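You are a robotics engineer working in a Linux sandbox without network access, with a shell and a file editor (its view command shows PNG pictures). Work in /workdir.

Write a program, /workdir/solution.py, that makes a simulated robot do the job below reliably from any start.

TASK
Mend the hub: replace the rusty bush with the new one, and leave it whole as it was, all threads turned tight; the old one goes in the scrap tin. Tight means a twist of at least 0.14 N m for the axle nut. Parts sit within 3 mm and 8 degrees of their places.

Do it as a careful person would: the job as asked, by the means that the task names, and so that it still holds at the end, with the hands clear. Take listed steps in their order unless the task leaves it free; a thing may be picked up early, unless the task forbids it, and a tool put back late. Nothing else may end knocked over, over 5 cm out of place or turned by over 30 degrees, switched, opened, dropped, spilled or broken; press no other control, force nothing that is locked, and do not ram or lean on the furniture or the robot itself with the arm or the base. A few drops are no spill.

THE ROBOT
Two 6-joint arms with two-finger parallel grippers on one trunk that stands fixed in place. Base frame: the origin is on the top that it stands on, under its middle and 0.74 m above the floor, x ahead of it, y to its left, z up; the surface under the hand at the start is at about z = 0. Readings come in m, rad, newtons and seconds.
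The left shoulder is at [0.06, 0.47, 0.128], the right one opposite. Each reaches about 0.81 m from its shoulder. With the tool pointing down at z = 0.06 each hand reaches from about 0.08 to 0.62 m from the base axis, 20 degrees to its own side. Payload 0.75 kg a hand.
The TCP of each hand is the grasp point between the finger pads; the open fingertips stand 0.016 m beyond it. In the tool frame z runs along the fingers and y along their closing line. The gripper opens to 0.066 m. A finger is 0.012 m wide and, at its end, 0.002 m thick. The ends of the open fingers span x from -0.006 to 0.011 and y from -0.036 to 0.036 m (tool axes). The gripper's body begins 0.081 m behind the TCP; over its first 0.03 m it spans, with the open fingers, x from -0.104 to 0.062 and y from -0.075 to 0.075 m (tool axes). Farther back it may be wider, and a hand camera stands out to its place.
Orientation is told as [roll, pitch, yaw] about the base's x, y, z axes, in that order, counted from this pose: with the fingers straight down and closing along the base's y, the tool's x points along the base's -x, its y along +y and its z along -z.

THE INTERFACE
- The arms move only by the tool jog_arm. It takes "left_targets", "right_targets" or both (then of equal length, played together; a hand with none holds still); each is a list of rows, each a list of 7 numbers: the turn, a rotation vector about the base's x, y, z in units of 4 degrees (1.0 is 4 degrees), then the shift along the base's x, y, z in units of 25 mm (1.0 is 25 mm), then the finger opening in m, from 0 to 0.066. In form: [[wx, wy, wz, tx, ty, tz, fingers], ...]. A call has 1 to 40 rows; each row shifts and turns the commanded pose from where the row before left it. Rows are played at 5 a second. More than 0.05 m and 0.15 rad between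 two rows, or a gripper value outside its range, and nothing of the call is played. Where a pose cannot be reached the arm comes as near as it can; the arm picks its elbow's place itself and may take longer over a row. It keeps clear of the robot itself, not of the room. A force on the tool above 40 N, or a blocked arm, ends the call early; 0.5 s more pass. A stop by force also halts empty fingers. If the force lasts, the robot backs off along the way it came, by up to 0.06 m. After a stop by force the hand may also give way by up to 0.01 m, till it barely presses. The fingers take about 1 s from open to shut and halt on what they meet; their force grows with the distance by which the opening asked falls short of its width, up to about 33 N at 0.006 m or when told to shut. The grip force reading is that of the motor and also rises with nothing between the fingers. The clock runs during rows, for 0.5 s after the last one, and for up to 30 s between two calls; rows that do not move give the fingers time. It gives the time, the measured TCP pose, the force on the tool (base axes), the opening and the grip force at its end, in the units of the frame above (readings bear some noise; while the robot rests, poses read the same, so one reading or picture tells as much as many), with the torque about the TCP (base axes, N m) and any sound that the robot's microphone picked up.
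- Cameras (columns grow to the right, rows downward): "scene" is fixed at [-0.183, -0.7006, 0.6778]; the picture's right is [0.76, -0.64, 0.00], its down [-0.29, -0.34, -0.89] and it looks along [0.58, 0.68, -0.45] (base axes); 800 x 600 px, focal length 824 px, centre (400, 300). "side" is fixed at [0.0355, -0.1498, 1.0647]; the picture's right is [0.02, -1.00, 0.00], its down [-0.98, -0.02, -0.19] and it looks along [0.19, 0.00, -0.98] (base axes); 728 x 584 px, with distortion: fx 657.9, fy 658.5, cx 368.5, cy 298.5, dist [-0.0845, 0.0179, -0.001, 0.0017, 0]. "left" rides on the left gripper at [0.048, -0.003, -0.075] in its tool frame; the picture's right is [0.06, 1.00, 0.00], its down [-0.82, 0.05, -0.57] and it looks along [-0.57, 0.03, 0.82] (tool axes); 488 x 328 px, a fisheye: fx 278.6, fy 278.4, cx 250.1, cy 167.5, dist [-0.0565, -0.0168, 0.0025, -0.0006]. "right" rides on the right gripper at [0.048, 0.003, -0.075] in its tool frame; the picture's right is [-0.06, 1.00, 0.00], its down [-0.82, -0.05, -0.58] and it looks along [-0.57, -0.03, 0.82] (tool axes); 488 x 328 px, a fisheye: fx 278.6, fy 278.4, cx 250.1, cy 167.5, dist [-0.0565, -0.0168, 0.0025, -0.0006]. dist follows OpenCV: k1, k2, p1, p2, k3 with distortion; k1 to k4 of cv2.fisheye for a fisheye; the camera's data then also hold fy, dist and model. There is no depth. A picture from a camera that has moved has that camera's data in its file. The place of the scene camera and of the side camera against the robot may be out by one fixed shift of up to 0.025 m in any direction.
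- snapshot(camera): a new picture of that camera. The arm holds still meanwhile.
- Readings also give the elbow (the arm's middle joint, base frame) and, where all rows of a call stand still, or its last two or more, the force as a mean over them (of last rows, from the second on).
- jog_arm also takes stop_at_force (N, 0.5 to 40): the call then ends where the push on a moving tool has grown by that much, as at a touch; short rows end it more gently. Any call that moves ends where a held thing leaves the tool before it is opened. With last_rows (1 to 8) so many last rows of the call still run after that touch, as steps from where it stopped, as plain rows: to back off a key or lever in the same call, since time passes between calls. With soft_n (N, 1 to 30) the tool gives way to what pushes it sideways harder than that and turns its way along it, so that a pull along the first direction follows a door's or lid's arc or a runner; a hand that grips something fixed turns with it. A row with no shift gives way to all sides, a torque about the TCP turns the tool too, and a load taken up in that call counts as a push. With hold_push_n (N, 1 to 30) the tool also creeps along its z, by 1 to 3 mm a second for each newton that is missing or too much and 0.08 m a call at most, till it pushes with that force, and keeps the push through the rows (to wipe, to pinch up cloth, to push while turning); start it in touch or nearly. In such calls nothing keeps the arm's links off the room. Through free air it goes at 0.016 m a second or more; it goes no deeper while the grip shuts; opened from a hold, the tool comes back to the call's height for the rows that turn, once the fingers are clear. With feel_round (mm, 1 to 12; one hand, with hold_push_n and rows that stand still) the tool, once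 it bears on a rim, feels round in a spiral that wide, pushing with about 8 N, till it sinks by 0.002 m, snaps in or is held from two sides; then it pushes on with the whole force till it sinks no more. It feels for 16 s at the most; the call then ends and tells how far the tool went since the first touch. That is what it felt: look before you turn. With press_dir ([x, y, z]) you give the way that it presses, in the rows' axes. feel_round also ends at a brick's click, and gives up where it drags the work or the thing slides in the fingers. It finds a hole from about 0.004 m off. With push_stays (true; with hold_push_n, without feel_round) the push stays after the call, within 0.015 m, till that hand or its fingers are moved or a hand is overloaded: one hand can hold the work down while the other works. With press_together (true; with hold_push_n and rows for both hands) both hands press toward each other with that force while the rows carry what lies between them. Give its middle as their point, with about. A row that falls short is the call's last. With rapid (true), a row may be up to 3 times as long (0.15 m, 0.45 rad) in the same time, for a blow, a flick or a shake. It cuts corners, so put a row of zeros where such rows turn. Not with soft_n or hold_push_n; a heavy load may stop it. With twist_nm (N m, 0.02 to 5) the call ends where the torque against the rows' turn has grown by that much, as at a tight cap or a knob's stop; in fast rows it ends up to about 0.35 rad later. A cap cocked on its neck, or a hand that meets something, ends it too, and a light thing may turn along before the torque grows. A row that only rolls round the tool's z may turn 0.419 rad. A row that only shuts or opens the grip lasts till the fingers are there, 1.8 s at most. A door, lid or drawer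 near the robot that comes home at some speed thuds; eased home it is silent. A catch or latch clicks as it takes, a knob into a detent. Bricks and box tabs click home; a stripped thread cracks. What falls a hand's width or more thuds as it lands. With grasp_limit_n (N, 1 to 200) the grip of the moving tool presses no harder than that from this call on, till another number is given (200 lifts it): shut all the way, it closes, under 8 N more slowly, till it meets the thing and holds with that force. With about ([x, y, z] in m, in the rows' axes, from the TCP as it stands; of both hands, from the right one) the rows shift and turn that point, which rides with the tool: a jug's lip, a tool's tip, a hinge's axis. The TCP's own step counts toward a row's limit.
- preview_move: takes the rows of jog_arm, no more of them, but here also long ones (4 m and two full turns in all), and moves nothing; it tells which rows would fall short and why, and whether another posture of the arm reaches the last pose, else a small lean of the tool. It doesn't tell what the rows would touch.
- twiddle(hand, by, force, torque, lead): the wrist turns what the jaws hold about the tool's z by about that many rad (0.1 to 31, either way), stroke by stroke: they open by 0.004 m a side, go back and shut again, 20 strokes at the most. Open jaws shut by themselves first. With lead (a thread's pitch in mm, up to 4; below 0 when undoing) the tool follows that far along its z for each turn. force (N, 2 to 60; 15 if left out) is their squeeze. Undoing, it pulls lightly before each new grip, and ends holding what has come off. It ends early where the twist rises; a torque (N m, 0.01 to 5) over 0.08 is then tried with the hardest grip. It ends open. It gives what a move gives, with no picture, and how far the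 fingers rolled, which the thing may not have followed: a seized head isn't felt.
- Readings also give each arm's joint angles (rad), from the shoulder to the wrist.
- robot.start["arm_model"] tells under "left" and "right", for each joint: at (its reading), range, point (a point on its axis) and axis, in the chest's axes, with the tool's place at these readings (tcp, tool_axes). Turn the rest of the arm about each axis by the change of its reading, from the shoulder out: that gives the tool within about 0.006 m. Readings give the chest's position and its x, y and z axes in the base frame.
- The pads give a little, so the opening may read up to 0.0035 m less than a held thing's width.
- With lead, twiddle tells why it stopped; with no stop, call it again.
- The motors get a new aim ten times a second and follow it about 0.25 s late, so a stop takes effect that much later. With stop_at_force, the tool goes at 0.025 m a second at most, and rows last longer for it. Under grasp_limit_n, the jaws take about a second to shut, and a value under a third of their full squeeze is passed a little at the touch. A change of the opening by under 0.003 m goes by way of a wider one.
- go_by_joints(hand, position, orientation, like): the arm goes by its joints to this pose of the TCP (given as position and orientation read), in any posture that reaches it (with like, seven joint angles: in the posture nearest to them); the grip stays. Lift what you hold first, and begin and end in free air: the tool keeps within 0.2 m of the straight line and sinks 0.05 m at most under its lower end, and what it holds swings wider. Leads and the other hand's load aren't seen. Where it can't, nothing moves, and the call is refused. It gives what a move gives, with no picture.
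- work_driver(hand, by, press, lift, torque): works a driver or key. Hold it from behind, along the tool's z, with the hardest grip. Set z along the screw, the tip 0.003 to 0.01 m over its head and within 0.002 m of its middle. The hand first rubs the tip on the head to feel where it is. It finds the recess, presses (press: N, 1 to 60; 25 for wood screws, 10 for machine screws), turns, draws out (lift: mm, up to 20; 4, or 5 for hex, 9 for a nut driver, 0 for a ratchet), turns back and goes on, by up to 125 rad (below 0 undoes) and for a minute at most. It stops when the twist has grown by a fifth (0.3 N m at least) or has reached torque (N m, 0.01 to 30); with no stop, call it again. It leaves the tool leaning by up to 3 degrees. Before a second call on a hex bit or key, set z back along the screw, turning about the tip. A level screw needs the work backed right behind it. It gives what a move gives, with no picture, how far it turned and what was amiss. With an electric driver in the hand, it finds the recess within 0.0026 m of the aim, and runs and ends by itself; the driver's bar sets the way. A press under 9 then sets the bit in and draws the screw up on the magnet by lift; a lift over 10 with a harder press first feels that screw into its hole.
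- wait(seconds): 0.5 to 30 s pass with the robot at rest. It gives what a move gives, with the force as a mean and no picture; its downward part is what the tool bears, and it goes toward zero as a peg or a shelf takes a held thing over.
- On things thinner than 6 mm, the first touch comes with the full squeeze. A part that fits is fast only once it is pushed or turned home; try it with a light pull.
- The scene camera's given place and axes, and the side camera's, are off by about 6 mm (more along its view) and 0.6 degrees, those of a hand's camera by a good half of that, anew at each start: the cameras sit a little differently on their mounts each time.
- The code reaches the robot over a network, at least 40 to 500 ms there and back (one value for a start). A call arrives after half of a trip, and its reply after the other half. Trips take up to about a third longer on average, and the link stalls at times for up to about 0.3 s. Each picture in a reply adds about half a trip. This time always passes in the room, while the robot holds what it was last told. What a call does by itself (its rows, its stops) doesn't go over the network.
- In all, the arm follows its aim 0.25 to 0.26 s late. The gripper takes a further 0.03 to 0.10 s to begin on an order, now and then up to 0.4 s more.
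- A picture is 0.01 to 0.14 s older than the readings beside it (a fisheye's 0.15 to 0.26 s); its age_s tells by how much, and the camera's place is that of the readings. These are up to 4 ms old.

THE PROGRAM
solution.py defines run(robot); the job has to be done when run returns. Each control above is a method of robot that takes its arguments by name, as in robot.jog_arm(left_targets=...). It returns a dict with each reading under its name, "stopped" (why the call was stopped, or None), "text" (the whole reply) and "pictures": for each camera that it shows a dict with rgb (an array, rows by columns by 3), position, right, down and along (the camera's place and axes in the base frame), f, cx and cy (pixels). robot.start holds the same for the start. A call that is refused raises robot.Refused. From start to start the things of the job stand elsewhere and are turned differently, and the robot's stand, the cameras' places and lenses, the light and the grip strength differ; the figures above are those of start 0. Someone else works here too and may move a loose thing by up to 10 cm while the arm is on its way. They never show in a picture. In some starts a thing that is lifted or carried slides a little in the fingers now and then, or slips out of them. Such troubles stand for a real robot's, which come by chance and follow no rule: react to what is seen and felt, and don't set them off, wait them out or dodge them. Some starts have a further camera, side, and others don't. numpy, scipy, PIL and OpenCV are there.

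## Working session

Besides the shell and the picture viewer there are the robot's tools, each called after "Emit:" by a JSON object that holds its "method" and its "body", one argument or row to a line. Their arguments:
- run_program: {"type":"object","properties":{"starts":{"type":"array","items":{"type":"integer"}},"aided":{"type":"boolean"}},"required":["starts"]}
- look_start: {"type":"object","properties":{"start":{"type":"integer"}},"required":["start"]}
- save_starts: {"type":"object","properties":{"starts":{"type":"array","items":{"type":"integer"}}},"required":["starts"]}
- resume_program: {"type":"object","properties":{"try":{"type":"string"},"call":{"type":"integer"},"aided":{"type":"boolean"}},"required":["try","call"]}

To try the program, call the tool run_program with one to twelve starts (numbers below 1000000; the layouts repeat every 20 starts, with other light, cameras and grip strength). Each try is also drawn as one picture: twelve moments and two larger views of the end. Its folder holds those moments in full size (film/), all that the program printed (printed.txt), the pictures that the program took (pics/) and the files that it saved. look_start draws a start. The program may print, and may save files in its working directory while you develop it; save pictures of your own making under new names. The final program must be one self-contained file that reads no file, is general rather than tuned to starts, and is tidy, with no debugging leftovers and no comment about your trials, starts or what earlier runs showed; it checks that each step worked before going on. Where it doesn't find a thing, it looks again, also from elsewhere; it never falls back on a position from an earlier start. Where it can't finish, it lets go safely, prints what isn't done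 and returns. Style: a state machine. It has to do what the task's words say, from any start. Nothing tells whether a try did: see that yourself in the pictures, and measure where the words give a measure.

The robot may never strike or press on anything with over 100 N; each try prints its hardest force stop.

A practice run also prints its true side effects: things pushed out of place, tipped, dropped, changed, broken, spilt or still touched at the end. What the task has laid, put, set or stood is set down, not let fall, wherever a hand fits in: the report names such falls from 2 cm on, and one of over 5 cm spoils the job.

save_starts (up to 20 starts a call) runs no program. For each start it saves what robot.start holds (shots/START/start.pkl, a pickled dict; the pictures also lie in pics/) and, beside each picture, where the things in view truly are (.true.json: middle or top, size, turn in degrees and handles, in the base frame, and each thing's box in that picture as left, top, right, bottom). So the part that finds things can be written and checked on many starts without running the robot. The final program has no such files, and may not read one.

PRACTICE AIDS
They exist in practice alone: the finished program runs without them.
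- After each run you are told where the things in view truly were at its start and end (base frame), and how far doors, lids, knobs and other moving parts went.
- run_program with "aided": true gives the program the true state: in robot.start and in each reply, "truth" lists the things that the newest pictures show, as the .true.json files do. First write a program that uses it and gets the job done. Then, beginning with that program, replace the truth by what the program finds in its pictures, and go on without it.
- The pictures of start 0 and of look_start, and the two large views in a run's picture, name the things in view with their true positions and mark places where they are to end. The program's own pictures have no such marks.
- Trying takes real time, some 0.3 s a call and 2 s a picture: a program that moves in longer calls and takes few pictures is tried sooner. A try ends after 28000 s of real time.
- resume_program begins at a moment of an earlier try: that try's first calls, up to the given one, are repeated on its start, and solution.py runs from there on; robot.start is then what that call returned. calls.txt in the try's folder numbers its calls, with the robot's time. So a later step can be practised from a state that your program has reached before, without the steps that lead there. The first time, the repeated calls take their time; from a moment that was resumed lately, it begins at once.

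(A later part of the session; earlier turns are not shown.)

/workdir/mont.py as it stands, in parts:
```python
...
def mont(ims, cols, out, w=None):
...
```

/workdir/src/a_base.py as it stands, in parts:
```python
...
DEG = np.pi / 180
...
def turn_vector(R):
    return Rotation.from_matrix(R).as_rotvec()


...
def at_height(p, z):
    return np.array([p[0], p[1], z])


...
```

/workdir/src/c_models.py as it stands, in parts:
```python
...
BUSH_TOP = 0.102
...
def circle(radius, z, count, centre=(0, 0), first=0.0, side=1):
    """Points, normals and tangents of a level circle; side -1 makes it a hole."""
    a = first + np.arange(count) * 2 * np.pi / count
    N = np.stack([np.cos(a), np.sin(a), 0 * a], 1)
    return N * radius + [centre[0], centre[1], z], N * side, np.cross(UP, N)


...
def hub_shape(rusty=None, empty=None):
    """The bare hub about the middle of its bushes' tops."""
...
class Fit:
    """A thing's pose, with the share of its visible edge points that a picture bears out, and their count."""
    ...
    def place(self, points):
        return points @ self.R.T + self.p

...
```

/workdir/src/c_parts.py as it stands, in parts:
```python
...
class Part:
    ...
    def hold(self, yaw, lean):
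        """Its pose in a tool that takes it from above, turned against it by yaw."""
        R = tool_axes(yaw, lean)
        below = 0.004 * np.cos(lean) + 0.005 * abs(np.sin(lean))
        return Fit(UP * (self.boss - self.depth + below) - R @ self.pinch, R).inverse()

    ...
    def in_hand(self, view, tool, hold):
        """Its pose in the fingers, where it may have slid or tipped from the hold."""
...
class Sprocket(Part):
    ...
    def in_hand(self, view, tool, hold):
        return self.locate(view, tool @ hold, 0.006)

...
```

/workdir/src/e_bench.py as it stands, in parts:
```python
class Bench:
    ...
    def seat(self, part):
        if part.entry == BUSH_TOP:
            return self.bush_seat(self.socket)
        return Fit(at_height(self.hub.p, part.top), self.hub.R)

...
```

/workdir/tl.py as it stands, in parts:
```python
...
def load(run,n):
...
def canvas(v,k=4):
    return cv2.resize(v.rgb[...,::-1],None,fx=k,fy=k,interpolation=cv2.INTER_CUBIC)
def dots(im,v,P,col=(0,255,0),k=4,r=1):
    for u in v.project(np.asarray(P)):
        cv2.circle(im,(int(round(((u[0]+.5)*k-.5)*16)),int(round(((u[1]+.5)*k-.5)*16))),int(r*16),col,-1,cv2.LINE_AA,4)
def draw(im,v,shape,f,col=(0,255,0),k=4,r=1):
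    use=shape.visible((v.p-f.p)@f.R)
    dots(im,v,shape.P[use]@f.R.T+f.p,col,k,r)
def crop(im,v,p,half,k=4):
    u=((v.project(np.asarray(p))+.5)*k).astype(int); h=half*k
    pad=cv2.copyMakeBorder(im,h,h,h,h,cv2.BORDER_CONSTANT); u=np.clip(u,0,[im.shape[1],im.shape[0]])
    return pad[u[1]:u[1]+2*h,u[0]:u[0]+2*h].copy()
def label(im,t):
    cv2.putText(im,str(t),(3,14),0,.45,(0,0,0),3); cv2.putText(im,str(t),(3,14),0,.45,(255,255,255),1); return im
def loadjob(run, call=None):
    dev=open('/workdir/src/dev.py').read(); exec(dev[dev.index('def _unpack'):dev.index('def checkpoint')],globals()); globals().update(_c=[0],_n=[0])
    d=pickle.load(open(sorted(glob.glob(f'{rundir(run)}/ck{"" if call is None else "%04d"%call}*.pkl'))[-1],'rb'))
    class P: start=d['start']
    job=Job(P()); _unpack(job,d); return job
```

```bash
cd /workdir; sed -n '465,560p' runs/029_start14/trace.txt | cut -c1-190; ls runs/029_start14 | grep -v snap; ls runs/029_start14/film
```

```text
   # ===== fit_sprocket at call 335
336 654 l [281.1 399.2 250.9] [-0.1 -0.6 -0.2] F [ 5 -2  4] Tz -0.01 gap 41.5    
337 658 r [ 343.4 -402.5  135.9] [ 0.2  0.2 14.1] F [-1  0 -3] Tz 0.03 gap 58.4    
338 snap69 r
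   # recognise sprocket 0.84 [ 1.4 -1.   1.7] [-0.9  0.1  0. ]
339 664 r [311.5 -78.3 186.9] [ 0.  -0.  57.5] F [0 0 0] Tz -0.02 gap 58.4    
340 snap70 r
   # hub 0.85 322 [ 0.8 -0.7  2.6] [ 0.2 -0.  -0.1]
341 666 r [311.5 -77.4 184.5] [-0.2  0.1 57.6] F [1 2 0] Tz -0.02 gap 62.3    
342 672 r [ 371.  -393.1   70.7] [-0.   0.1 10.1] F [ 0  1 -1] Tz 0.0 gap 62.3    
343 snap71 r
   # recognise sprocket 0.89 [-2.3  2.  -4.4] [-0.8  0.1  0.1]
344 674 r [ 369.2 -391.5   66.6] [ 0.1 -0.1 10.1] F [ 2  1 -2] Tz 0.02 gap 62.3    
345 snap72 r
   # recognise sprocket 0.88 [-0.1  0.3  0.2] [-0.8  0.   0. ]
346 676 r [ 367.2 -391.4   47.5] [ 0.2  0.1 10.1] F [-1  0 -1] Tz 0.09 gap 62.3    
347 678 r [ 368.7 -391.4   47.6] [ 0.1 -0.  10.2] F [-5 -2 -3] Tz -0.05 gap 62.3    
348 680 r [ 369.1 -391.6   46.8] [ 0.1 -0.4  9.7] F [ 0  0 -2] Tz -0.03 gap 62.3    
349 682 r [ 371.1 -391.2   47.1] [-0.1 -0.9 10. ] F [ 3  0 -2] Tz 0.02 gap 62.3    
350 684 r [ 370.7 -390.9   47.1] [-0.  -0.8 10.3] F [3 1 0] Tz 0.01 gap 41.4    
351 686 r [ 369.9 -391.3   53.9] [-0.1 -0.6 10.4] F [ 5  0 -4] Tz -0.05 gap 41.4    
352 688 r [ 370.5 -391.1   76.6] [-0.1 -0.7 10.4] F [ 4  1 -4] Tz -0.05 gap 41.4    
353 snap73 r
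   # in hand sprocket 0.84 [-0.5 -0.1 -0.4] [-0.8  0.2  0.4]
354 692 r [ 340.8 -175.8  176.7] [ 0.4 -0.3 41.8] F [9 8 1] Tz -0.01 gap 0.1  stopped in row 17 (right hand): the held thing left the tool; the commanded pose is now th {'stopped in row 17 (
   # fit_sprocket: the sprocket slipped out
355 694 r [ 340.8 -176.8  175.9] [ 0.4 -0.6 41.7] F [8 8 2] Tz -0.04 gap 16.2    
356 696 r [ 343.6 -177.   202.5] [-0.1 -1.6 40.8] F [2 3 0] Tz 0.02 gap 16.2    
   # ===== fit_sprocket at call 356
357 699 r [ 327.  -197.3  139.4] [-0.6 -0.9 45.7] F [-1 -2 -1] Tz -0.07 gap 16.2    
358 snap74 r
   # recognise sprocket 0.84 [-12.1 -18.9  11.8] [ 9.  -3.9 -2.8]
359 703 r [312.5 -78.7 188.3] [-0.4 -0.7 57.1] F [2 4 1] Tz 0.0 gap 16.2    
360 snap75 r
   # hub 0.87 287 [0.2 0.2 0.1] [0.2 0.6 0.1]
361 705 r [312.  -78.4 188.2] [-1.1 -0.9 56.9] F [-1 -1 -1] Tz 0.03 gap 61.7    
362 709 r [ 330.  -190.9   83.9] [ 0.1 -0.3 48.6] F [-1 -1 -2] Tz 0.03 gap 61.7    
363 snap76 r
   # recognise sprocket 0.86 [-2.8 -2.  -1.4] [ 8.5 -5.1  0.2]
364 712 r [ 329.8 -191.2   64.4] [-0.1 -0.6 48.8] F [ 0  0 -1] Tz 0.03 gap 61.7    
365 714 r [ 328.8 -192.2   60.5] [-0.1 -1.  49.1] F [ 1  2 -5] Tz -0.05 gap 61.7    
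366 715 r [ 329.2 -190.9   61.7] [ 0.1 -1.2 49.1] F [ 4  4 -3] Tz 0.0 gap 61.7    
367 717 r [ 329.7 -190.7   61.9] [ 0.  -1.3 49.1] F [ 5  5 -1] Tz -0.03 gap 41.5    
368 719 r [ 328.9 -191.1   69.1] [ 0.1 -1.3 49.2] F [ 4  4 -4] Tz 0.0 gap 41.5    
369 721 r [ 330.3 -191.4   91.4] [-0.1 -1.3 49.4] F [ 5  5 -3] Tz 0.04 gap 41.5    
370 snap77 r
   # in hand sprocket 0.29 [-0.5 -1.3  3. ] [-0.7 -1.7  2.7]
371 726 r [316.5 -61.4 208.8] [ 0.1 -2.  69.2] F [-3 -6 -5] Tz 0.02 gap 41.5    
372 snap78 r
   # in hand sprocket 0.3 [ 0.9  2.1 -0.2] [0.5 2.  5.2]
   # fit_sprocket: the sprocket does not sit well in the fingers
373 728 r [316.8 -60.7 218.3] [ 0.1 -1.8 69.2] F [-5 -8 -8] Tz 0.01 gap 41.5    
374 734 r [ 254.  -312.7  270.4] [-0.2 -0.7 40.2] F [ 0  1 -1] Tz -0.02 gap 41.2    
375 snap79 r
   # in hand sprocket 0.35 [-0.3 -1.3 -2.2] [-2.8 -0.9  1.8]
   # spot sprocket None
376 738 r [ 195.5 -174.   263.9] [-0.2 -0.3 65.7] F [-1 -2 -5] Tz -0.01 gap 41.2    
377 snap80 r
   # in hand sprocket 0.38 [-0.6 -2.5 -2.5] [-0.5 -2.6  0.1]
   # spot sprocket None
378 743 r [ 270.8 -427.3  264.8] [-0.1  4.9 13. ] F [-2  1 -5] Tz -0.01 gap 41.2    
379 snap81 r
   # in hand sprocket 0.3 [-2.8 -1.1 -5.9] [ 0.4 -2.2 -1.3]
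   # spot sprocket None
380 749 r [193.4 -28.2 252.3] [-0.5  0.9 71.7] F [ 5 16  5] Tz 0.02 gap 0.0  stopped in row 28 (right hand): the held thing left the tool; the commanded pose is now th {'heard': 'thud', 'sto
   # fit_sprocket: the sprocket slipped out
381 751 r [194.1 -29.5 252.7] [-0.8  1.1 71.4] F [ 1  4 -2] Tz 0.04 gap 16.1    
   # ===== fit_sprocket at call 381
382 754 r [188.2 -58.5 140.5] [-0.5  0.1 73.1] F [-1 -3 -2] Tz 0.04 gap 16.1    
383 snap82 r
   # recognise sprocket 0.35 [  7.2 -12.3  -2.2] [ 0.1 -6.2  0.9]
384 757 r [184.5 -71.5 158.7] [-0.4  0.1 73.4] F [ 2 10  2] Tz -0.01 gap 16.1    
385 snap83 r
   # scan [ 0.19 -0.03  0.01] [(array([ 0.202, -0.039,  0.029]), 0.4), (array([ 0.326, -0.074,  0.058]), 0.36), (array([ 0.084, -0.114,  0.052]), 0.28)]
386 761 r [ 169.4 -184.9  161.4] [ 0.   0.4 70.1] F [ 1  4 -3] Tz 0.0 gap 16.1    
387 snap84 r
   # scan [ 0.18 -0.14  0.01] [(array([ 0.212, -0.037,  0.029]), 0.36), (array([ 0.128, -0.168,  0.036]), 0.22), (array([ 0.298, -0.317,  0.041]), 0.28)]
388 765 r [ 333.1 -176.   158.9] [-0.1 -0.1 47.6] F [-3 -2 -4] Tz 0.01 gap 16.1    
389 snap85 r
   # scan [ 0.36 -0.14  0.01] [(array([ 0.532, -0.074,  0.044]), 0.33), (array([ 0.322, -0.055,  0.015]), 0.47), (array([ 0.376, -0.319,  0.039]), 0.27)]
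390 770 r [171.9 -45.9 159.5] [-0.   0.1 75.5] F [-1 -5 -4] Tz -0.05 gap 16.1    
391 snap86 r
   # scan [0.18 0.   0.01] [(array([ 0.197, -0.042,  0.033]), 0.92), (array([ 0.323, -0.071,  0.053]), 0.39), (array([ 0.352, -0.162,  0.028]), 0.27)]
392 773 r [193.5 -67.6 140.7] [-0.1 -0.5 72.3] F [0 2 0] Tz -0.03 gap 16.1    
393 snap87 r
   # recognise sprocket 0.94 [ 0.7 -0.4  0.1] [-0.2 -0.4 -0. ]
394 777 r [313.1 -78.8 190.2] [-0.1 -0.4 57.6] F [-4 -6 -4] Tz 0.01 gap 16.1    
395 snap88 r
   # hub 0.86 288 [ 0.2  0.1 -0.1] [ 0.1 -0.  -0.1]
396 779 r [313.  -78.4 190.7] [-0.1 -0.4 57.7] F [-3 -3 -3] Tz -0.01 gap 62.3    
397 785 r [198.8 -43.4  76. ] [  1.3  -1.5 148.6] F [-2 -5 -2] Tz 0.05 gap 62.3    
398 snap89 r
   # recognise sprocket 0.21 [  1.5   1.7 -14.7] [ 0.7 -0.5  6. ]
   # fit_sprocket: the sprocket is no longer where it was
399 788 r [198.3 -44.  100.9] [  2.3  -2.3 148.5] F [ 0  1 -2] Tz 0.01 gap 62.3    
   # ===== fit_sprocket at call 399
calls.txt
ck0000_survey.pkl
ck0011_find_loose_things.pkl
ck0019_take_off_nut.pkl
ck0089_take_off_nut.pkl
ck0153_take_off_nut.pkl
ck0155_take_off_spacer.pkl
ck0184_take_off_sprocket.pkl
ck0222_find_rusty_bush.pkl
ck0225_scrap_rusty_bush.pkl
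ck0257_fit_new_bush.pkl
ck0335_fit_sprocket.pkl
ck0356_fit_sprocket.pkl
ck0381_fit_sprocket.pkl
ck0399_fit_sprocket.pkl
ck0419_fit_sprocket.pkl
ck0439_fit_sprocket.pkl
film
film.png
moves.pkl
pics
printed.txt
solution.py
trace.txt
00_0s.png
01_47s.png
02_76s.png
03_109s.png
04_156s.png
05_226s.png
06_278s.png
07_388s.png
08_539s.png
09_699s.png
10_777s.png
11_911s.png
```

```bash
cd /workdir; cat mont.py; cat > t.py <<'E'
from tl import *
ims=[]
for n in (44,73,74,76,77,78,79,82,86,87,89,45):
    v=load('029_start14',n); ims.append(label(v.rgb[...,::-1].copy(),n))
cv2.imwrite('v/a.png',np.vstack([np.hstack(ims[i:i+3]) for i in range(0,12,3)]))
E
python3 t.py
```

```text
import sys, cv2, numpy as np
def mont(ims, cols, out, w=None):
    ims=[cv2.imread(i) if isinstance(i,str) else i for i in ims]
    if w: ims=[cv2.resize(i,(w,int(i.shape[0]*w/i.shape[1])),interpolation=cv2.INTER_AREA if w<i.shape[1] else cv2.INTER_CUBIC) for i in ims]
    H=max(i.shape[0] for i in ims); W=max(i.shape[1] for i in ims)
    rows=(len(ims)+cols-1)//cols
    M=np.zeros((rows*H,cols*W,3),np.uint8)
    for k,i in enumerate(ims):
        r,c=divmod(k,cols); M[r*H:r*H+i.shape[0],c*W:c*W+i.shape[1]]=i
    cv2.imwrite(out,M)
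if __name__=='__main__':
    mont(sys.argv[4:],int(sys.argv[2]),sys.argv[1],int(sys.argv[3]) or None)
```

View /workdir/v/a.png

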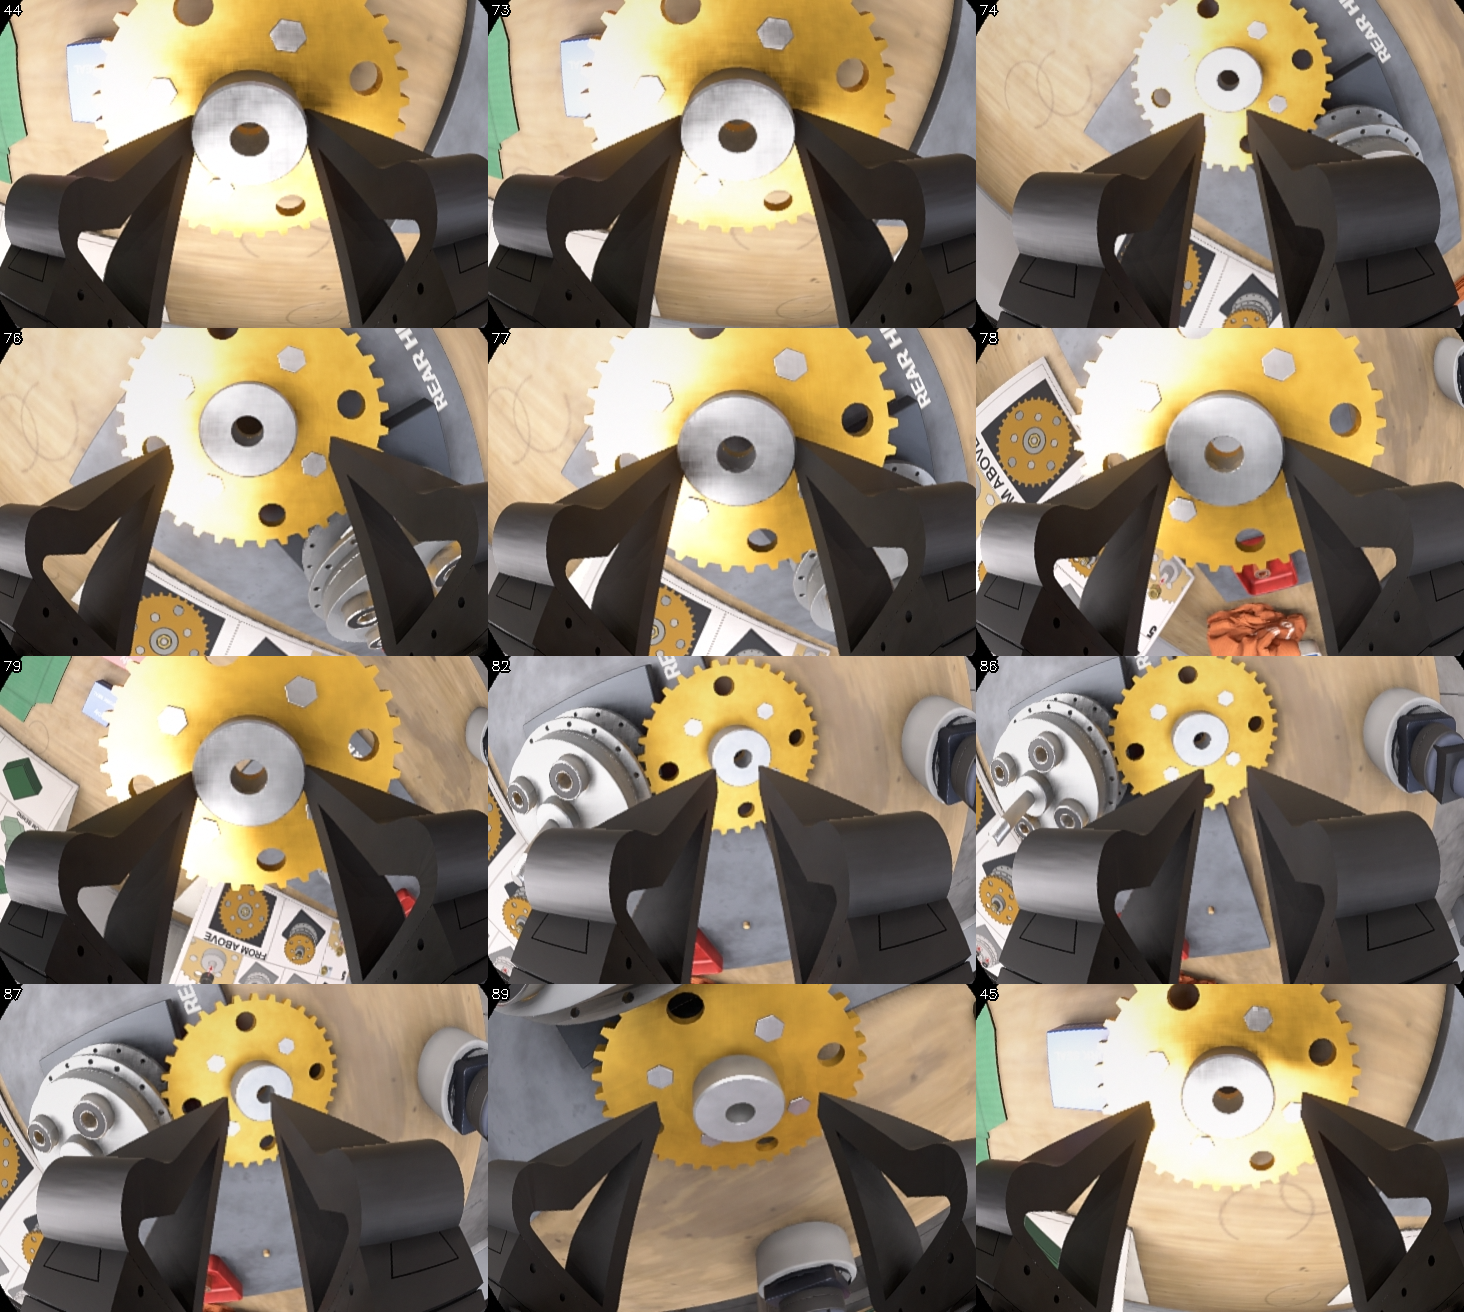

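```bash
cd /workdir; sed -n '366,464p' runs/029_start14/trace.txt | cut -c1-150
```

```text
265 521 l [266.6  84.3  50. ] [ -0.1   7.8 -60.1] F [ 1 -1 -2] Tz 0.03 gap 24.4    
266 523 l [266.3  85.1  71. ] [ -0.1   8.  -60. ] F [ 2 -8 -1] Tz -0.02 gap 24.4    
267 snap57 l
   # in hand new bush 1.0 [ 0.1 -0.   0.2] [ 0.5 -0.4 -0. ]
268 532 l [294.  -30.4 141.7] [-0.3  7.5 89.6] F [-5 12 -6] Tz -0.02 gap 24.4    
269 snap58 l
   # in hand new bush 0.73 [ 0.1 -0.2 -0.2] [0.2 0.3 0. ]
   # hub 0.93 140 [ 0.4 -1.5  0.5] [0.7 0.2 0.1]
270 535 l [295.2 -30.1 143.4] [-1.4  8.5 89.4] F [-3  7 -4] Tz -0.02 gap 24.4    
271 536 l [294.8 -30.  142.5] [-1.2  8.5 89.7] F [ 4 -8  2] Tz -0.02 gap 24.4    
272 snap59 l
   # in hand new bush 0.68 [ 0.  -0.1  0.1] [-0.   0.4 -0. ]
   # hub 0.95 147 [-0.1 -0.1  0.1] [ 0.1  0.1 -0. ]
273 539 l [295.2 -29.7 141.5] [-1.4  7.8 89.7] F [0 2 1] Tz 0.02 gap 24.4    
274 541 l [295.4 -29.8 135.7] [-1.4  7.8 89.5] F [ 3 -9  3] Tz -0.01 gap 24.4    
275 542 l [294.8 -29.4 128.2] [-1.4  7.6 89.6] F [-2  8 -5] Tz -0.02 gap 24.4    
276 544 l [295.1 -29.8 128.1] [-1.4  7.8 89.6] F [-5 11 -4] Tz -0.02 gap 24.4    
277 546 l [294.7 -29.4 123.4] [-1.4  7.6 89.6] F [-2  5 -2] Tz -0.01 gap 24.4    
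278 548 l [294.5 -30.1 120.5] [-1.3  7.8 89.7] F [ 1 -2  1] Tz -0.04 gap 24.4    
279 549 l [294.7 -29.8 120.1] [-1.5  8.2 89.4] F [-4  6  2] Tz -0.04 gap 24.4    
280 551 l [294.6 -29.7 119.9] [-1.5  8.2 89.5] F [ 3 -6 12] Tz -0.03 gap 24.4    
281 553 l [294.9 -29.9 121.7] [-1.6  8.2 89.5] F [  4 -10   3] Tz -0.02 gap 24.4    
   # lowered [ 0.  -0.  11.1] [-0.4 -0.2 -0. ]
282 555 l [295.1 -28.8 141. ] [-1.4  7.4 89.9] F [-5 12 -5] Tz -0.03 gap 24.4    
283 snap60 l
   # in hand new bush 0.72 [-0.   0.1 -0.1] [-0.1  0.2  0. ]
   # hub 0.94 136 [ 0.4 -0.1  0. ] [-0.  -0.1  0.1]
284 557 l [297.  -31.4 140.8] [-1.5  7.7 89.4] F [ 0 -2 -1] Tz 0.01 gap 24.4    
285 559 l [297.4 -29.8 142.4] [-1.4  7.4 89.7] F [-6 12 -5] Tz -0.04 gap 24.4    
286 snap61 l
   # in hand new bush 0.72 [ 0.   0.  -0.1] [0.1 0.1 0. ]
   # hub 0.94 145 [-0.4 -0.2  0. ] [-0.  0. -0.]
287 561 l [298.3 -29.3 132.5] [-1.6  7.2 89.7] F [ 2 -5 -2] Tz -0.02 gap 24.4    
288 563 l [298.  -29.4 130.2] [-1.5  7.3 89.4] F [-1  2 -3] Tz 0.0 gap 24.4    
289 565 l [298.1 -29.2 125.9] [-1.5  7.3 89.8] F [ 0  1 -2] Tz 0.0 gap 24.4    
290 566 l [298.3 -29.2 121.6] [-1.6  7.3 89.6] F [ 1 -2 -2] Tz 0.01 gap 24.4    
291 568 l [298.2 -30.2 121.2] [-1.6  7.7 89.6] F [ 0  0 -2] Tz -0.04 gap 24.4    
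292 570 l [298.  -30.4 121. ] [-1.7  7.9 89.7] F [  7 -14   7] Tz 0.05 gap 24.4    
293 572 l [297.8 -30.5 121. ] [-1.9  8.3 89.4] F [-3  6  1] Tz 0.04 gap 24.4    
294 574 l [297.5 -31.4 120.8] [-1.8  8.7 89.6] F [-3  3  4] Tz 0.02 gap 24.4    
295 576 l [297.6 -31.6 124.3] [-1.8  8.7 89.6] F [ 1 -3  2] Tz -0.02 gap 24.4    
   # lowered [-0.2 -1.7 13.5] [-0.9 -0.1  0. ]
296 578 l [297.2 -30.  143.6] [-1.6  8.  89.5] F [ 1 -2  1] Tz -0.01 gap 24.4    
297 snap62 l
   # in hand new bush 0.69 [-0.   0.   0.1] [ 0.2  0.1 -0. ]
   # hub 0.92 148 [0.1 0.  0.2] [ 0.   0.1 -0. ]
298 580 l [292.9 -30.1 135.9] [-1.6  7.5 89.6] F [ 2 -4 -2] Tz -0.05 gap 24.4    
299 582 l [292.2 -29.7 135.2] [-1.6  7.6 89.5] F [  8 -19   4] Tz -0.01 gap 24.4    
300 snap63 l
   # in hand new bush 0.69 [-0.  -0.   0.1] [0.1 0.1 0. ]
   # hub 0.93 136 [-0.1  0.3 -0.2] [ 0.  -0.1  0. ]
301 584 l [290.7 -29.9 139.9] [-1.7  8.  89.5] F [-1  3 -4] Tz 0.02 gap 24.4    
302 586 l [291.6 -31.  143.7] [-1.9  8.4 89.6] F [  4 -11   2] Tz 0.0 gap 24.4    
303 snap64 l
   # in hand new bush 0.73 [ 0.   0.  -0.1] [0.2 0.1 0. ]
   # hub 0.93 152 [-0.1 -0.  -0.1] [-0.   0.1 -0. ]
304 588 l [291.4 -29.8 140.5] [-1.8  8.2 89.6] F [-2  4 -4] Tz 0.01 gap 24.4    
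305 590 l [292.  -30.3 136.5] [-2.   8.3 89.5] F [  6 -14   3] Tz -0.03 gap 24.4    
306 592 l [291.7 -29.6 131.2] [-1.8  8.2 89.6] F [-2  6 -5] Tz -0.02 gap 24.4    
307 594 l [291.6 -30.3 129.2] [-2.   8.4 89.6] F [ 1 -3 -2] Tz 0.0 gap 24.4    
308 595 l [291.7 -30.2 124.8] [-2.   8.5 89.6] F [ 0 -2 -3] Tz -0.04 gap 24.4    
309 597 l [291.8 -30.2 124.6] [-2.   8.4 89.6] F [-2  6 -4] Tz -0.04 gap 24.4    
310 599 l [292.  -30.8 121.3] [-2.1  8.7 89.6] F [ 0  0 -1] Tz 0.03 gap 24.4    
311 601 l [292.1 -31.5 121.3] [-2.3  9.1 89.3] F [0 2 1] Tz 0.01 gap 24.4    
312 603 l [292.5 -31.7 124.2] [-2.4  9.2 89.3] F [ 4 -8  2] Tz -0.02 gap 24.4    
   # lowered [ 0.7 -1.8 13.6] [-0.8 -0.5 -0.1]
313 605 l [290.7 -30.  145.7] [-1.8  8.6 89.5] F [-4 11 -5] Tz 0.0 gap 24.4    
314 snap65 l
   # in hand new bush 0.77 [ 0.  -0.1  0.2] [ 0.1  0.1 -0. ]
   # hub 0.97 152 [0.1 0.1 0.2] [0. 0. 0.]
315 607 l [297.8 -26.7 140.7] [-2.   8.6 89.6] F [ 4 -9 -1] Tz -0.03 gap 24.4    
316 609 l [296.5 -27.6 142.9] [-2.1  8.6 89.5] F [  6 -14   3] Tz -0.03 gap 24.4    
317 snap66 l
   # in hand new bush 0.72 [-0.  0. -0.] [0.1 0.1 0. ]
   # hub 0.94 145 [ 0.3 -0.4 -0. ] [-0.  -0.  -0.1]
318 611 l [296.1 -26.6 141.6] [-2.1  8.5 89.4] F [ 1 -2 -2] Tz -0.01 gap 24.4    
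319 613 l [296.  -27.9 140. ] [-2.1  8.8 89.4] F [ 5 -9  3] Tz 0.0 gap 24.4    
320 615 l [295.9 -27.4 136.1] [-2.1  8.7 89.4] F [ 1 -5  0] Tz -0.04 gap 24.4    
321 617 l [296.  -27.3 132.8] [-2.1  8.7 89.4] F [  4 -10   2] Tz 0.01 gap 24.4    
322 619 l [295.9 -26.8 128.7] [-2.1  8.5 89.4] F [-4 10 -5] Tz 0.0 gap 24.4    
323 621 l [296.  -27.1 125.5] [-2.2  8.6 89.4] F [-3  8 -4] Tz -0.03 gap 24.4    
324 623 l [296.1 -27.  121.6] [-2.2  8.6 89.5] F [-3  8 -3] Tz -0.01 gap 24.4    
325 625 l [294.5 -28.2 118.4] [-1.9  8.9 89.5] F [-1  1 -2] Tz 0.04 gap 24.4    
326 627 l [294.1 -27.9 112.7] [-2.2  8.8 89.2] F [-3  5 -5] Tz 0.04 gap 24.4    
327 629 l [294.2 -27.9 110.7] [-2.2  8.9 89.5] F [-4  9 -4] Tz -0.01 gap 24.4    
328 630 l [294.3 -27.9 107.4] [-2.3  8.9 89.4] F [ 2 -5  2] Tz 0.01 gap 24.4    
329 632 l [294.4 -28.8 107. ] [-2.3  9.2 89.3] F [-4  7 -2] Tz -0.01 gap 24.4    
330 634 l [294.3 -28.5 108. ] [-2.3  9.1 89.3] F [ 1 -4 -1] Tz 0.0 gap 24.4    
   # lowered [-2.  -1.4 -2.5] [-0.5 -0.2 -0.1]
331 snap67 l
   # in hand new bush 0.75 [-0.  -0.1  0.1] [ 0.6 -0.2  0. ]
   # hub 0.93 104 [-0.4  0.3 -0.7] [0.  0.  0.1]
   # seen height -1.7
332 636 l [295.  -28.8 109.1] [-2.4  9.1 89.2] F [ 0  0 -2] Tz 0.01 gap 41.5    
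333 638 l [294.9 -28.2 128.7] [-2.4  9.2 89.4] F [ 1 -6 -1] Tz 0.01 gap 41.5    
334 646 l [302.8 -31.5 187.7] [  0.4 -15.2 -64.5] F [ 1 -3  0] Tz -0.03 gap 41.5    
335 snap68 l
   # hub 0.9 310 [0.  0.8 1.4] [-0.6  0.1 -0.3]
   # seated new bush 0.83 [ 0.9 -1.9 -4.4] [ 0.2  0.1 -0. ] [ 0.1 -0.1 -0. ]
```

```bash
cd /workdir; cat runs/029_start10/printed.txt; grep -n '#' runs/029_start10/trace.txt | grep -v '# hub\|# grip\|# nut 0' | cut -c1-200 | head -120
```

```text
[164] take_off_sprocket: the sprocket does not come
1:   # mount 0.8846153846153846 0.9711538461538461
2:   # ===== survey at call 0
17:   # ===== find_loose_things at call 11
22:   # tin [0.1897 0.0666 0.04  ] 82
25:   # scan [0.28 0.16 0.01] [(array([0.156, 0.107, 0.024]), 0.29), (array([0.384, 0.043, 0.031]), 0.39), (array([0.328, 0.001, 0.03 ]), 0.19), (array([0.314, 0.098, 0.035]), 0.01), (array([0.209, 0.
28:   # scan [0.36 0.14 0.01] [(array([0.362, 0.009, 0.023]), 0.22), (array([0.493, 0.104, 0.029]), 0.35), (array([0.228, 0.117, 0.031]), 0.12), (array([0.501, 0.126, 0.03 ]), 0.25), (array([ 0.414, -
31:   # scan [0.18 0.14 0.01] [(array([0.169, 0.223, 0.022]), 0.97), (array([0.157, 0.019, 0.03 ]), 0.18), (array([0.22 , 0.008, 0.034]), 0.25), (array([0.22 , 0.096, 0.03 ]), 0.12), (array([0.221, 0.
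34:   # recognise new bush 0.99 [-0.5  0.2  1.5] [0.  0.1 0. ]
35:   # ===== take_off_nut at call 23
38:   # spot axle nut [0.3172 0.2448 0.006 ]
153:   # in hand axle nut 0.79 [ 0.1 -0.4 -0.8] [-0.1  0.7 -0.1]
156:   # in hand axle nut 0.9 [-0.3  0.2  0.4] [ 0.5  0.2 -0.1]
166:   # lowered [ 2.5 -2.2  8.7] [-0.7 -0.8  0.2]
170:   # recognise axle nut 0.98 [ 0.1 -0.3 -0.7] [-0.1 -0.1 -0.2]
171:   # ===== take_off_spacer at call 122
174:   # spot spacer [0.2752 0.3048 0.006 ]
189:   # in hand spacer 0.98 [-0.2  0.3  0.9] [ 0.6  0.5 -0. ]
192:   # in hand spacer 0.96 [-0.3  0.2  0.3] [0.3 0.3 0. ]
203:   # lowered [ 3.1 -2.1 11.8] [-0.7 -1.1  0.1]
207:   # recognise spacer 1.0 [-0.4 -0.2 -2.3] [ 0.1  0.1 -0. ]
208:   # ===== take_off_sprocket at call 151
212:   # spot sprocket [ 0.3202 -0.3012  0.006 ]
225:   # take_off_sprocket: the sprocket does not come
228:   # ===== take_off_sprocket at call 166
231:   # spot sprocket [ 0.3202 -0.3042  0.006 ]
244:   # in hand sprocket 0.91 [-0.1 -0.1 -0.3] [ 0.7 -0.6  0. ]
247:   # in hand sprocket 0.94 [ 0.   0.1 -0. ] [-0.1  0.  -0.1]
263:   # lowered [ 2.4  1.9 -5.1] [ 0.4 -0.3  0.1]
267:   # recognise sprocket 0.95 [-0.3 -0.1  0.5] [ 0.1 -0.2 -0.7]
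268:   # ===== find_rusty_bush at call 198
273:   # rust [ 0.23 -0.01  0.01  0.  ]
274:   # ===== scrap_rusty_bush at call 201
279:   # tin [0.1671 0.0682 0.04  ] 90
295:   # in hand rusty bush 0.93 [-0.4  0.5  0.1] [0.1 0.6 0. ]
298:   # in hand rusty bush 0.97 [-0.   0.1  0.2] [0.3 0.7 0. ]
299:   # tin [0.1707 0.0601 0.04  ] 90
302:   # in hand rusty bush 0.85 [-0.1  0.2  0.5] [ 0.5 -0.2  0. ]
303:   # tin under 1.0
306:   # in hand rusty bush 0.93 [-0.1  0.3  0.7] [-0.3 -0.5 -0. ]
318:   # lowered [-0.1 -3.6 -0.2] [-1.2 -0.3  0. ]
323:   # tin [0.1707 0.0619 0.04  ] 82
324:   # ===== fit_new_bush at call 238
327:   # recognise new bush 1.0 [-0.7  0.2  0.5] [0.1 0.1 0. ]
331:   # recognise new bush 0.99 [0.2 0.2 0.6] [0.1 0.  0. ]
338:   # in hand new bush 1.0 [-0.   0.2  0.4] [ 0.4 -0.1 -0. ]
341:   # in hand new bush 0.9 [-0.   0.   0.1] [-0.2  0.   0. ]
345:   # in hand new bush 0.92 [ 0. -0. -0.] [-0.1  0.1 -0. ]
359:   # lowered [ 0.  -0.6 -1.6] [-0.7 -0.4  0.1]
361:   # in hand new bush 0.97 [ 0.1 -0.2 -0.3] [ 0.3  0.3 -0. ]
363:   # seen height -1.3
369:   # seated new bush 0.85 [ 0.6 -1.5 -4.7] [ 0.  0. -0.] [ 0.1 -0.2 -0. ]
370:   # ===== fit_sprocket at call 270
374:   # recognise sprocket 0.92 [ 1.1 -2.   1.8] [-0.4 -0.7 -0.1]
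381:   # recognise sprocket 0.9 [-1.2  4.2 -4.2] [ 0.6  0.2 -0.2]
384:   # recognise sprocket 0.94 [-0.1 -0.3 -0.2] [0.6 0.1 0. ]
390:   # in hand sprocket 0.94 [-0.1  0.2 -0.1] [0.6 0.1 0.2]
393:   # in hand sprocket 0.9 [-0.  -0.1  0.1] [0.1 0.  0. ]
397:   # in hand sprocket 0.91 [-0. -0. -0.] [ 0. -0.  0.]
401:   # in hand sprocket 0.92 [ 0.  0. -0.] [ 0. -0.  0.]
425:   # lowered [-0.2  0.6 -2.3] [ 0.6 -0.3  0.1]
430:   # seated sprocket 0.96 [ 0.7  0.6 -1.5] [ 0.1  0.3 -0.2] [ 0.2 -0.2 -0. ]
431:   # ===== fit_spacer at call 320
435:   # recognise spacer 0.9 [ 1.6 -0.8 -3. ] [0.1 0.1 0. ]
439:   # recognise spacer 0.75 [ 0.1  0.1 -0.1] [0.1 0.  0. ]
445:   # in hand spacer 0.76 [ 0.2 -0.2 -0.3] [ 0.1  0.3 -0. ]
449:   # in hand spacer 0.65 [-0.3  0.3 -0.9] [-0.4 -0.4 -0. ]
454:   # in hand spacer 0.7 [-0.1 -0.2  0.6] [-0.5 -0.5  0. ]
473:   # lowered [-0.9  0.8 -0.9] [-0.6 -0.2 -0.2]
475:   # in hand spacer 0.67 [-0.2 -0.6  2.7] [ 0.4  0.6 -0. ]
477:   # seen height 3.4
483:   # seated spacer 0.68 [-0.4  0.4  0.5] [ 0.1 -0.   0. ] [-0.1  0.1  0. ]
484:   # ===== fit_nut at call 359
487:   # recognise axle nut 1.0 [-0.1 -1.1  0.8] [-0. -0.  1.]
491:   # recognise axle nut 0.98 [ 0.1  0.2 -0.7] [-0.1  0.1  0.6]
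498:   # in hand axle nut 0.9 [-0.1 -0.1 -0.1] [ 0.1  0.7 -0.6]
502:   # in hand axle nut 0.9 [ 0.  -0.9  1.5] [-0.1  0.1 -0.3]
507:   # in hand axle nut 0.88 [-0. -0. -0.] [ 0.  -0.2 -0.1]
512:   # in hand axle nut 0.83 [-0.   0.1 -0.3] [-0.2 -0.6  0.4]
517:   # in hand axle nut 0.88 [-0.1 -0.   0.1] [ 0.1 -0.1  0.5]
531:   # lowered [-0.7  0.1  0.6] [-0.3 -0.3 -0.1]
533:   # in hand axle nut 0.98 [-0.  -0.  -0.2] [ 0.5 -0.6  0.8]
535:   # seen height 1.4
541:   # nut seated 0.78 [ 0.1 -0.  -0.8] [ -0.   -0.  -60.6]
542:   # ===== run_nut_down at call 399
648:   # ===== tighten_nut at call 476
663:   # twists [0.23 0.25 0.32]
669:   # nut 1.0 [-0.  -0.  -0.8] 5
670:   # ===== withdraw at call 491
```

```bash
cd /workdir; cat > t.py <<'E'
from tl import *
ims=[]
job=loadjob('029_start14',335)
for n in (57,59,66,67):
    v=load('029_start14',n); m=v.meta
    tool=Fit(*m['tool']); hold=Fit(*m['hold']); print(n,hold.p*1000, turn_vector((tool@hold).R)/DEG, (tool@hold).p*1000, job.seat(job.bush).p*1000)
    im=canvas(v,5)
    f=job.bush.in_hand(v,tool,hold)
    draw(im,v,job.bush.shape,f,k=5)
    dots(im,v,f.place(circle(0.013,-0.024,36)[0]),(0,0,255),k=5)
    if n>57: draw(im,v,hub_shape(None,job.socket),Fit(at_height(job.hub.p,BUSH_TOP),job.hub.R),(255,0,0),k=5)
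    ims.append(label(crop(im,v,f.p,75,5),n))
mont(ims,2,'v/a.png')
E
python3 t.py
```

```text
57 [3.8585 0.     9.3148] [0.2198 0.0508 0.0091] [263.6867  89.4857  62.315 ] [295.1602 -35.0958 102.    ]
59 [ 3.9769 -0.0719  9.319 ] [ -0.3767   0.8194 149.8845] [295.0239 -35.3496 133.8698] [295.1602 -35.0958 102.    ]
66 [ 4.0276 -0.0919  9.1481] [ -0.1533   0.1946 149.8424] [296.8492 -32.9406 134.4349] [295.1602 -35.0958 102.    ]
67 [ 4.0085 -0.085   9.1844] [ -0.5054   0.5967 149.6379] [294.7329 -33.9553  99.5398] [295.1602 -35.0958 102.    ]
```

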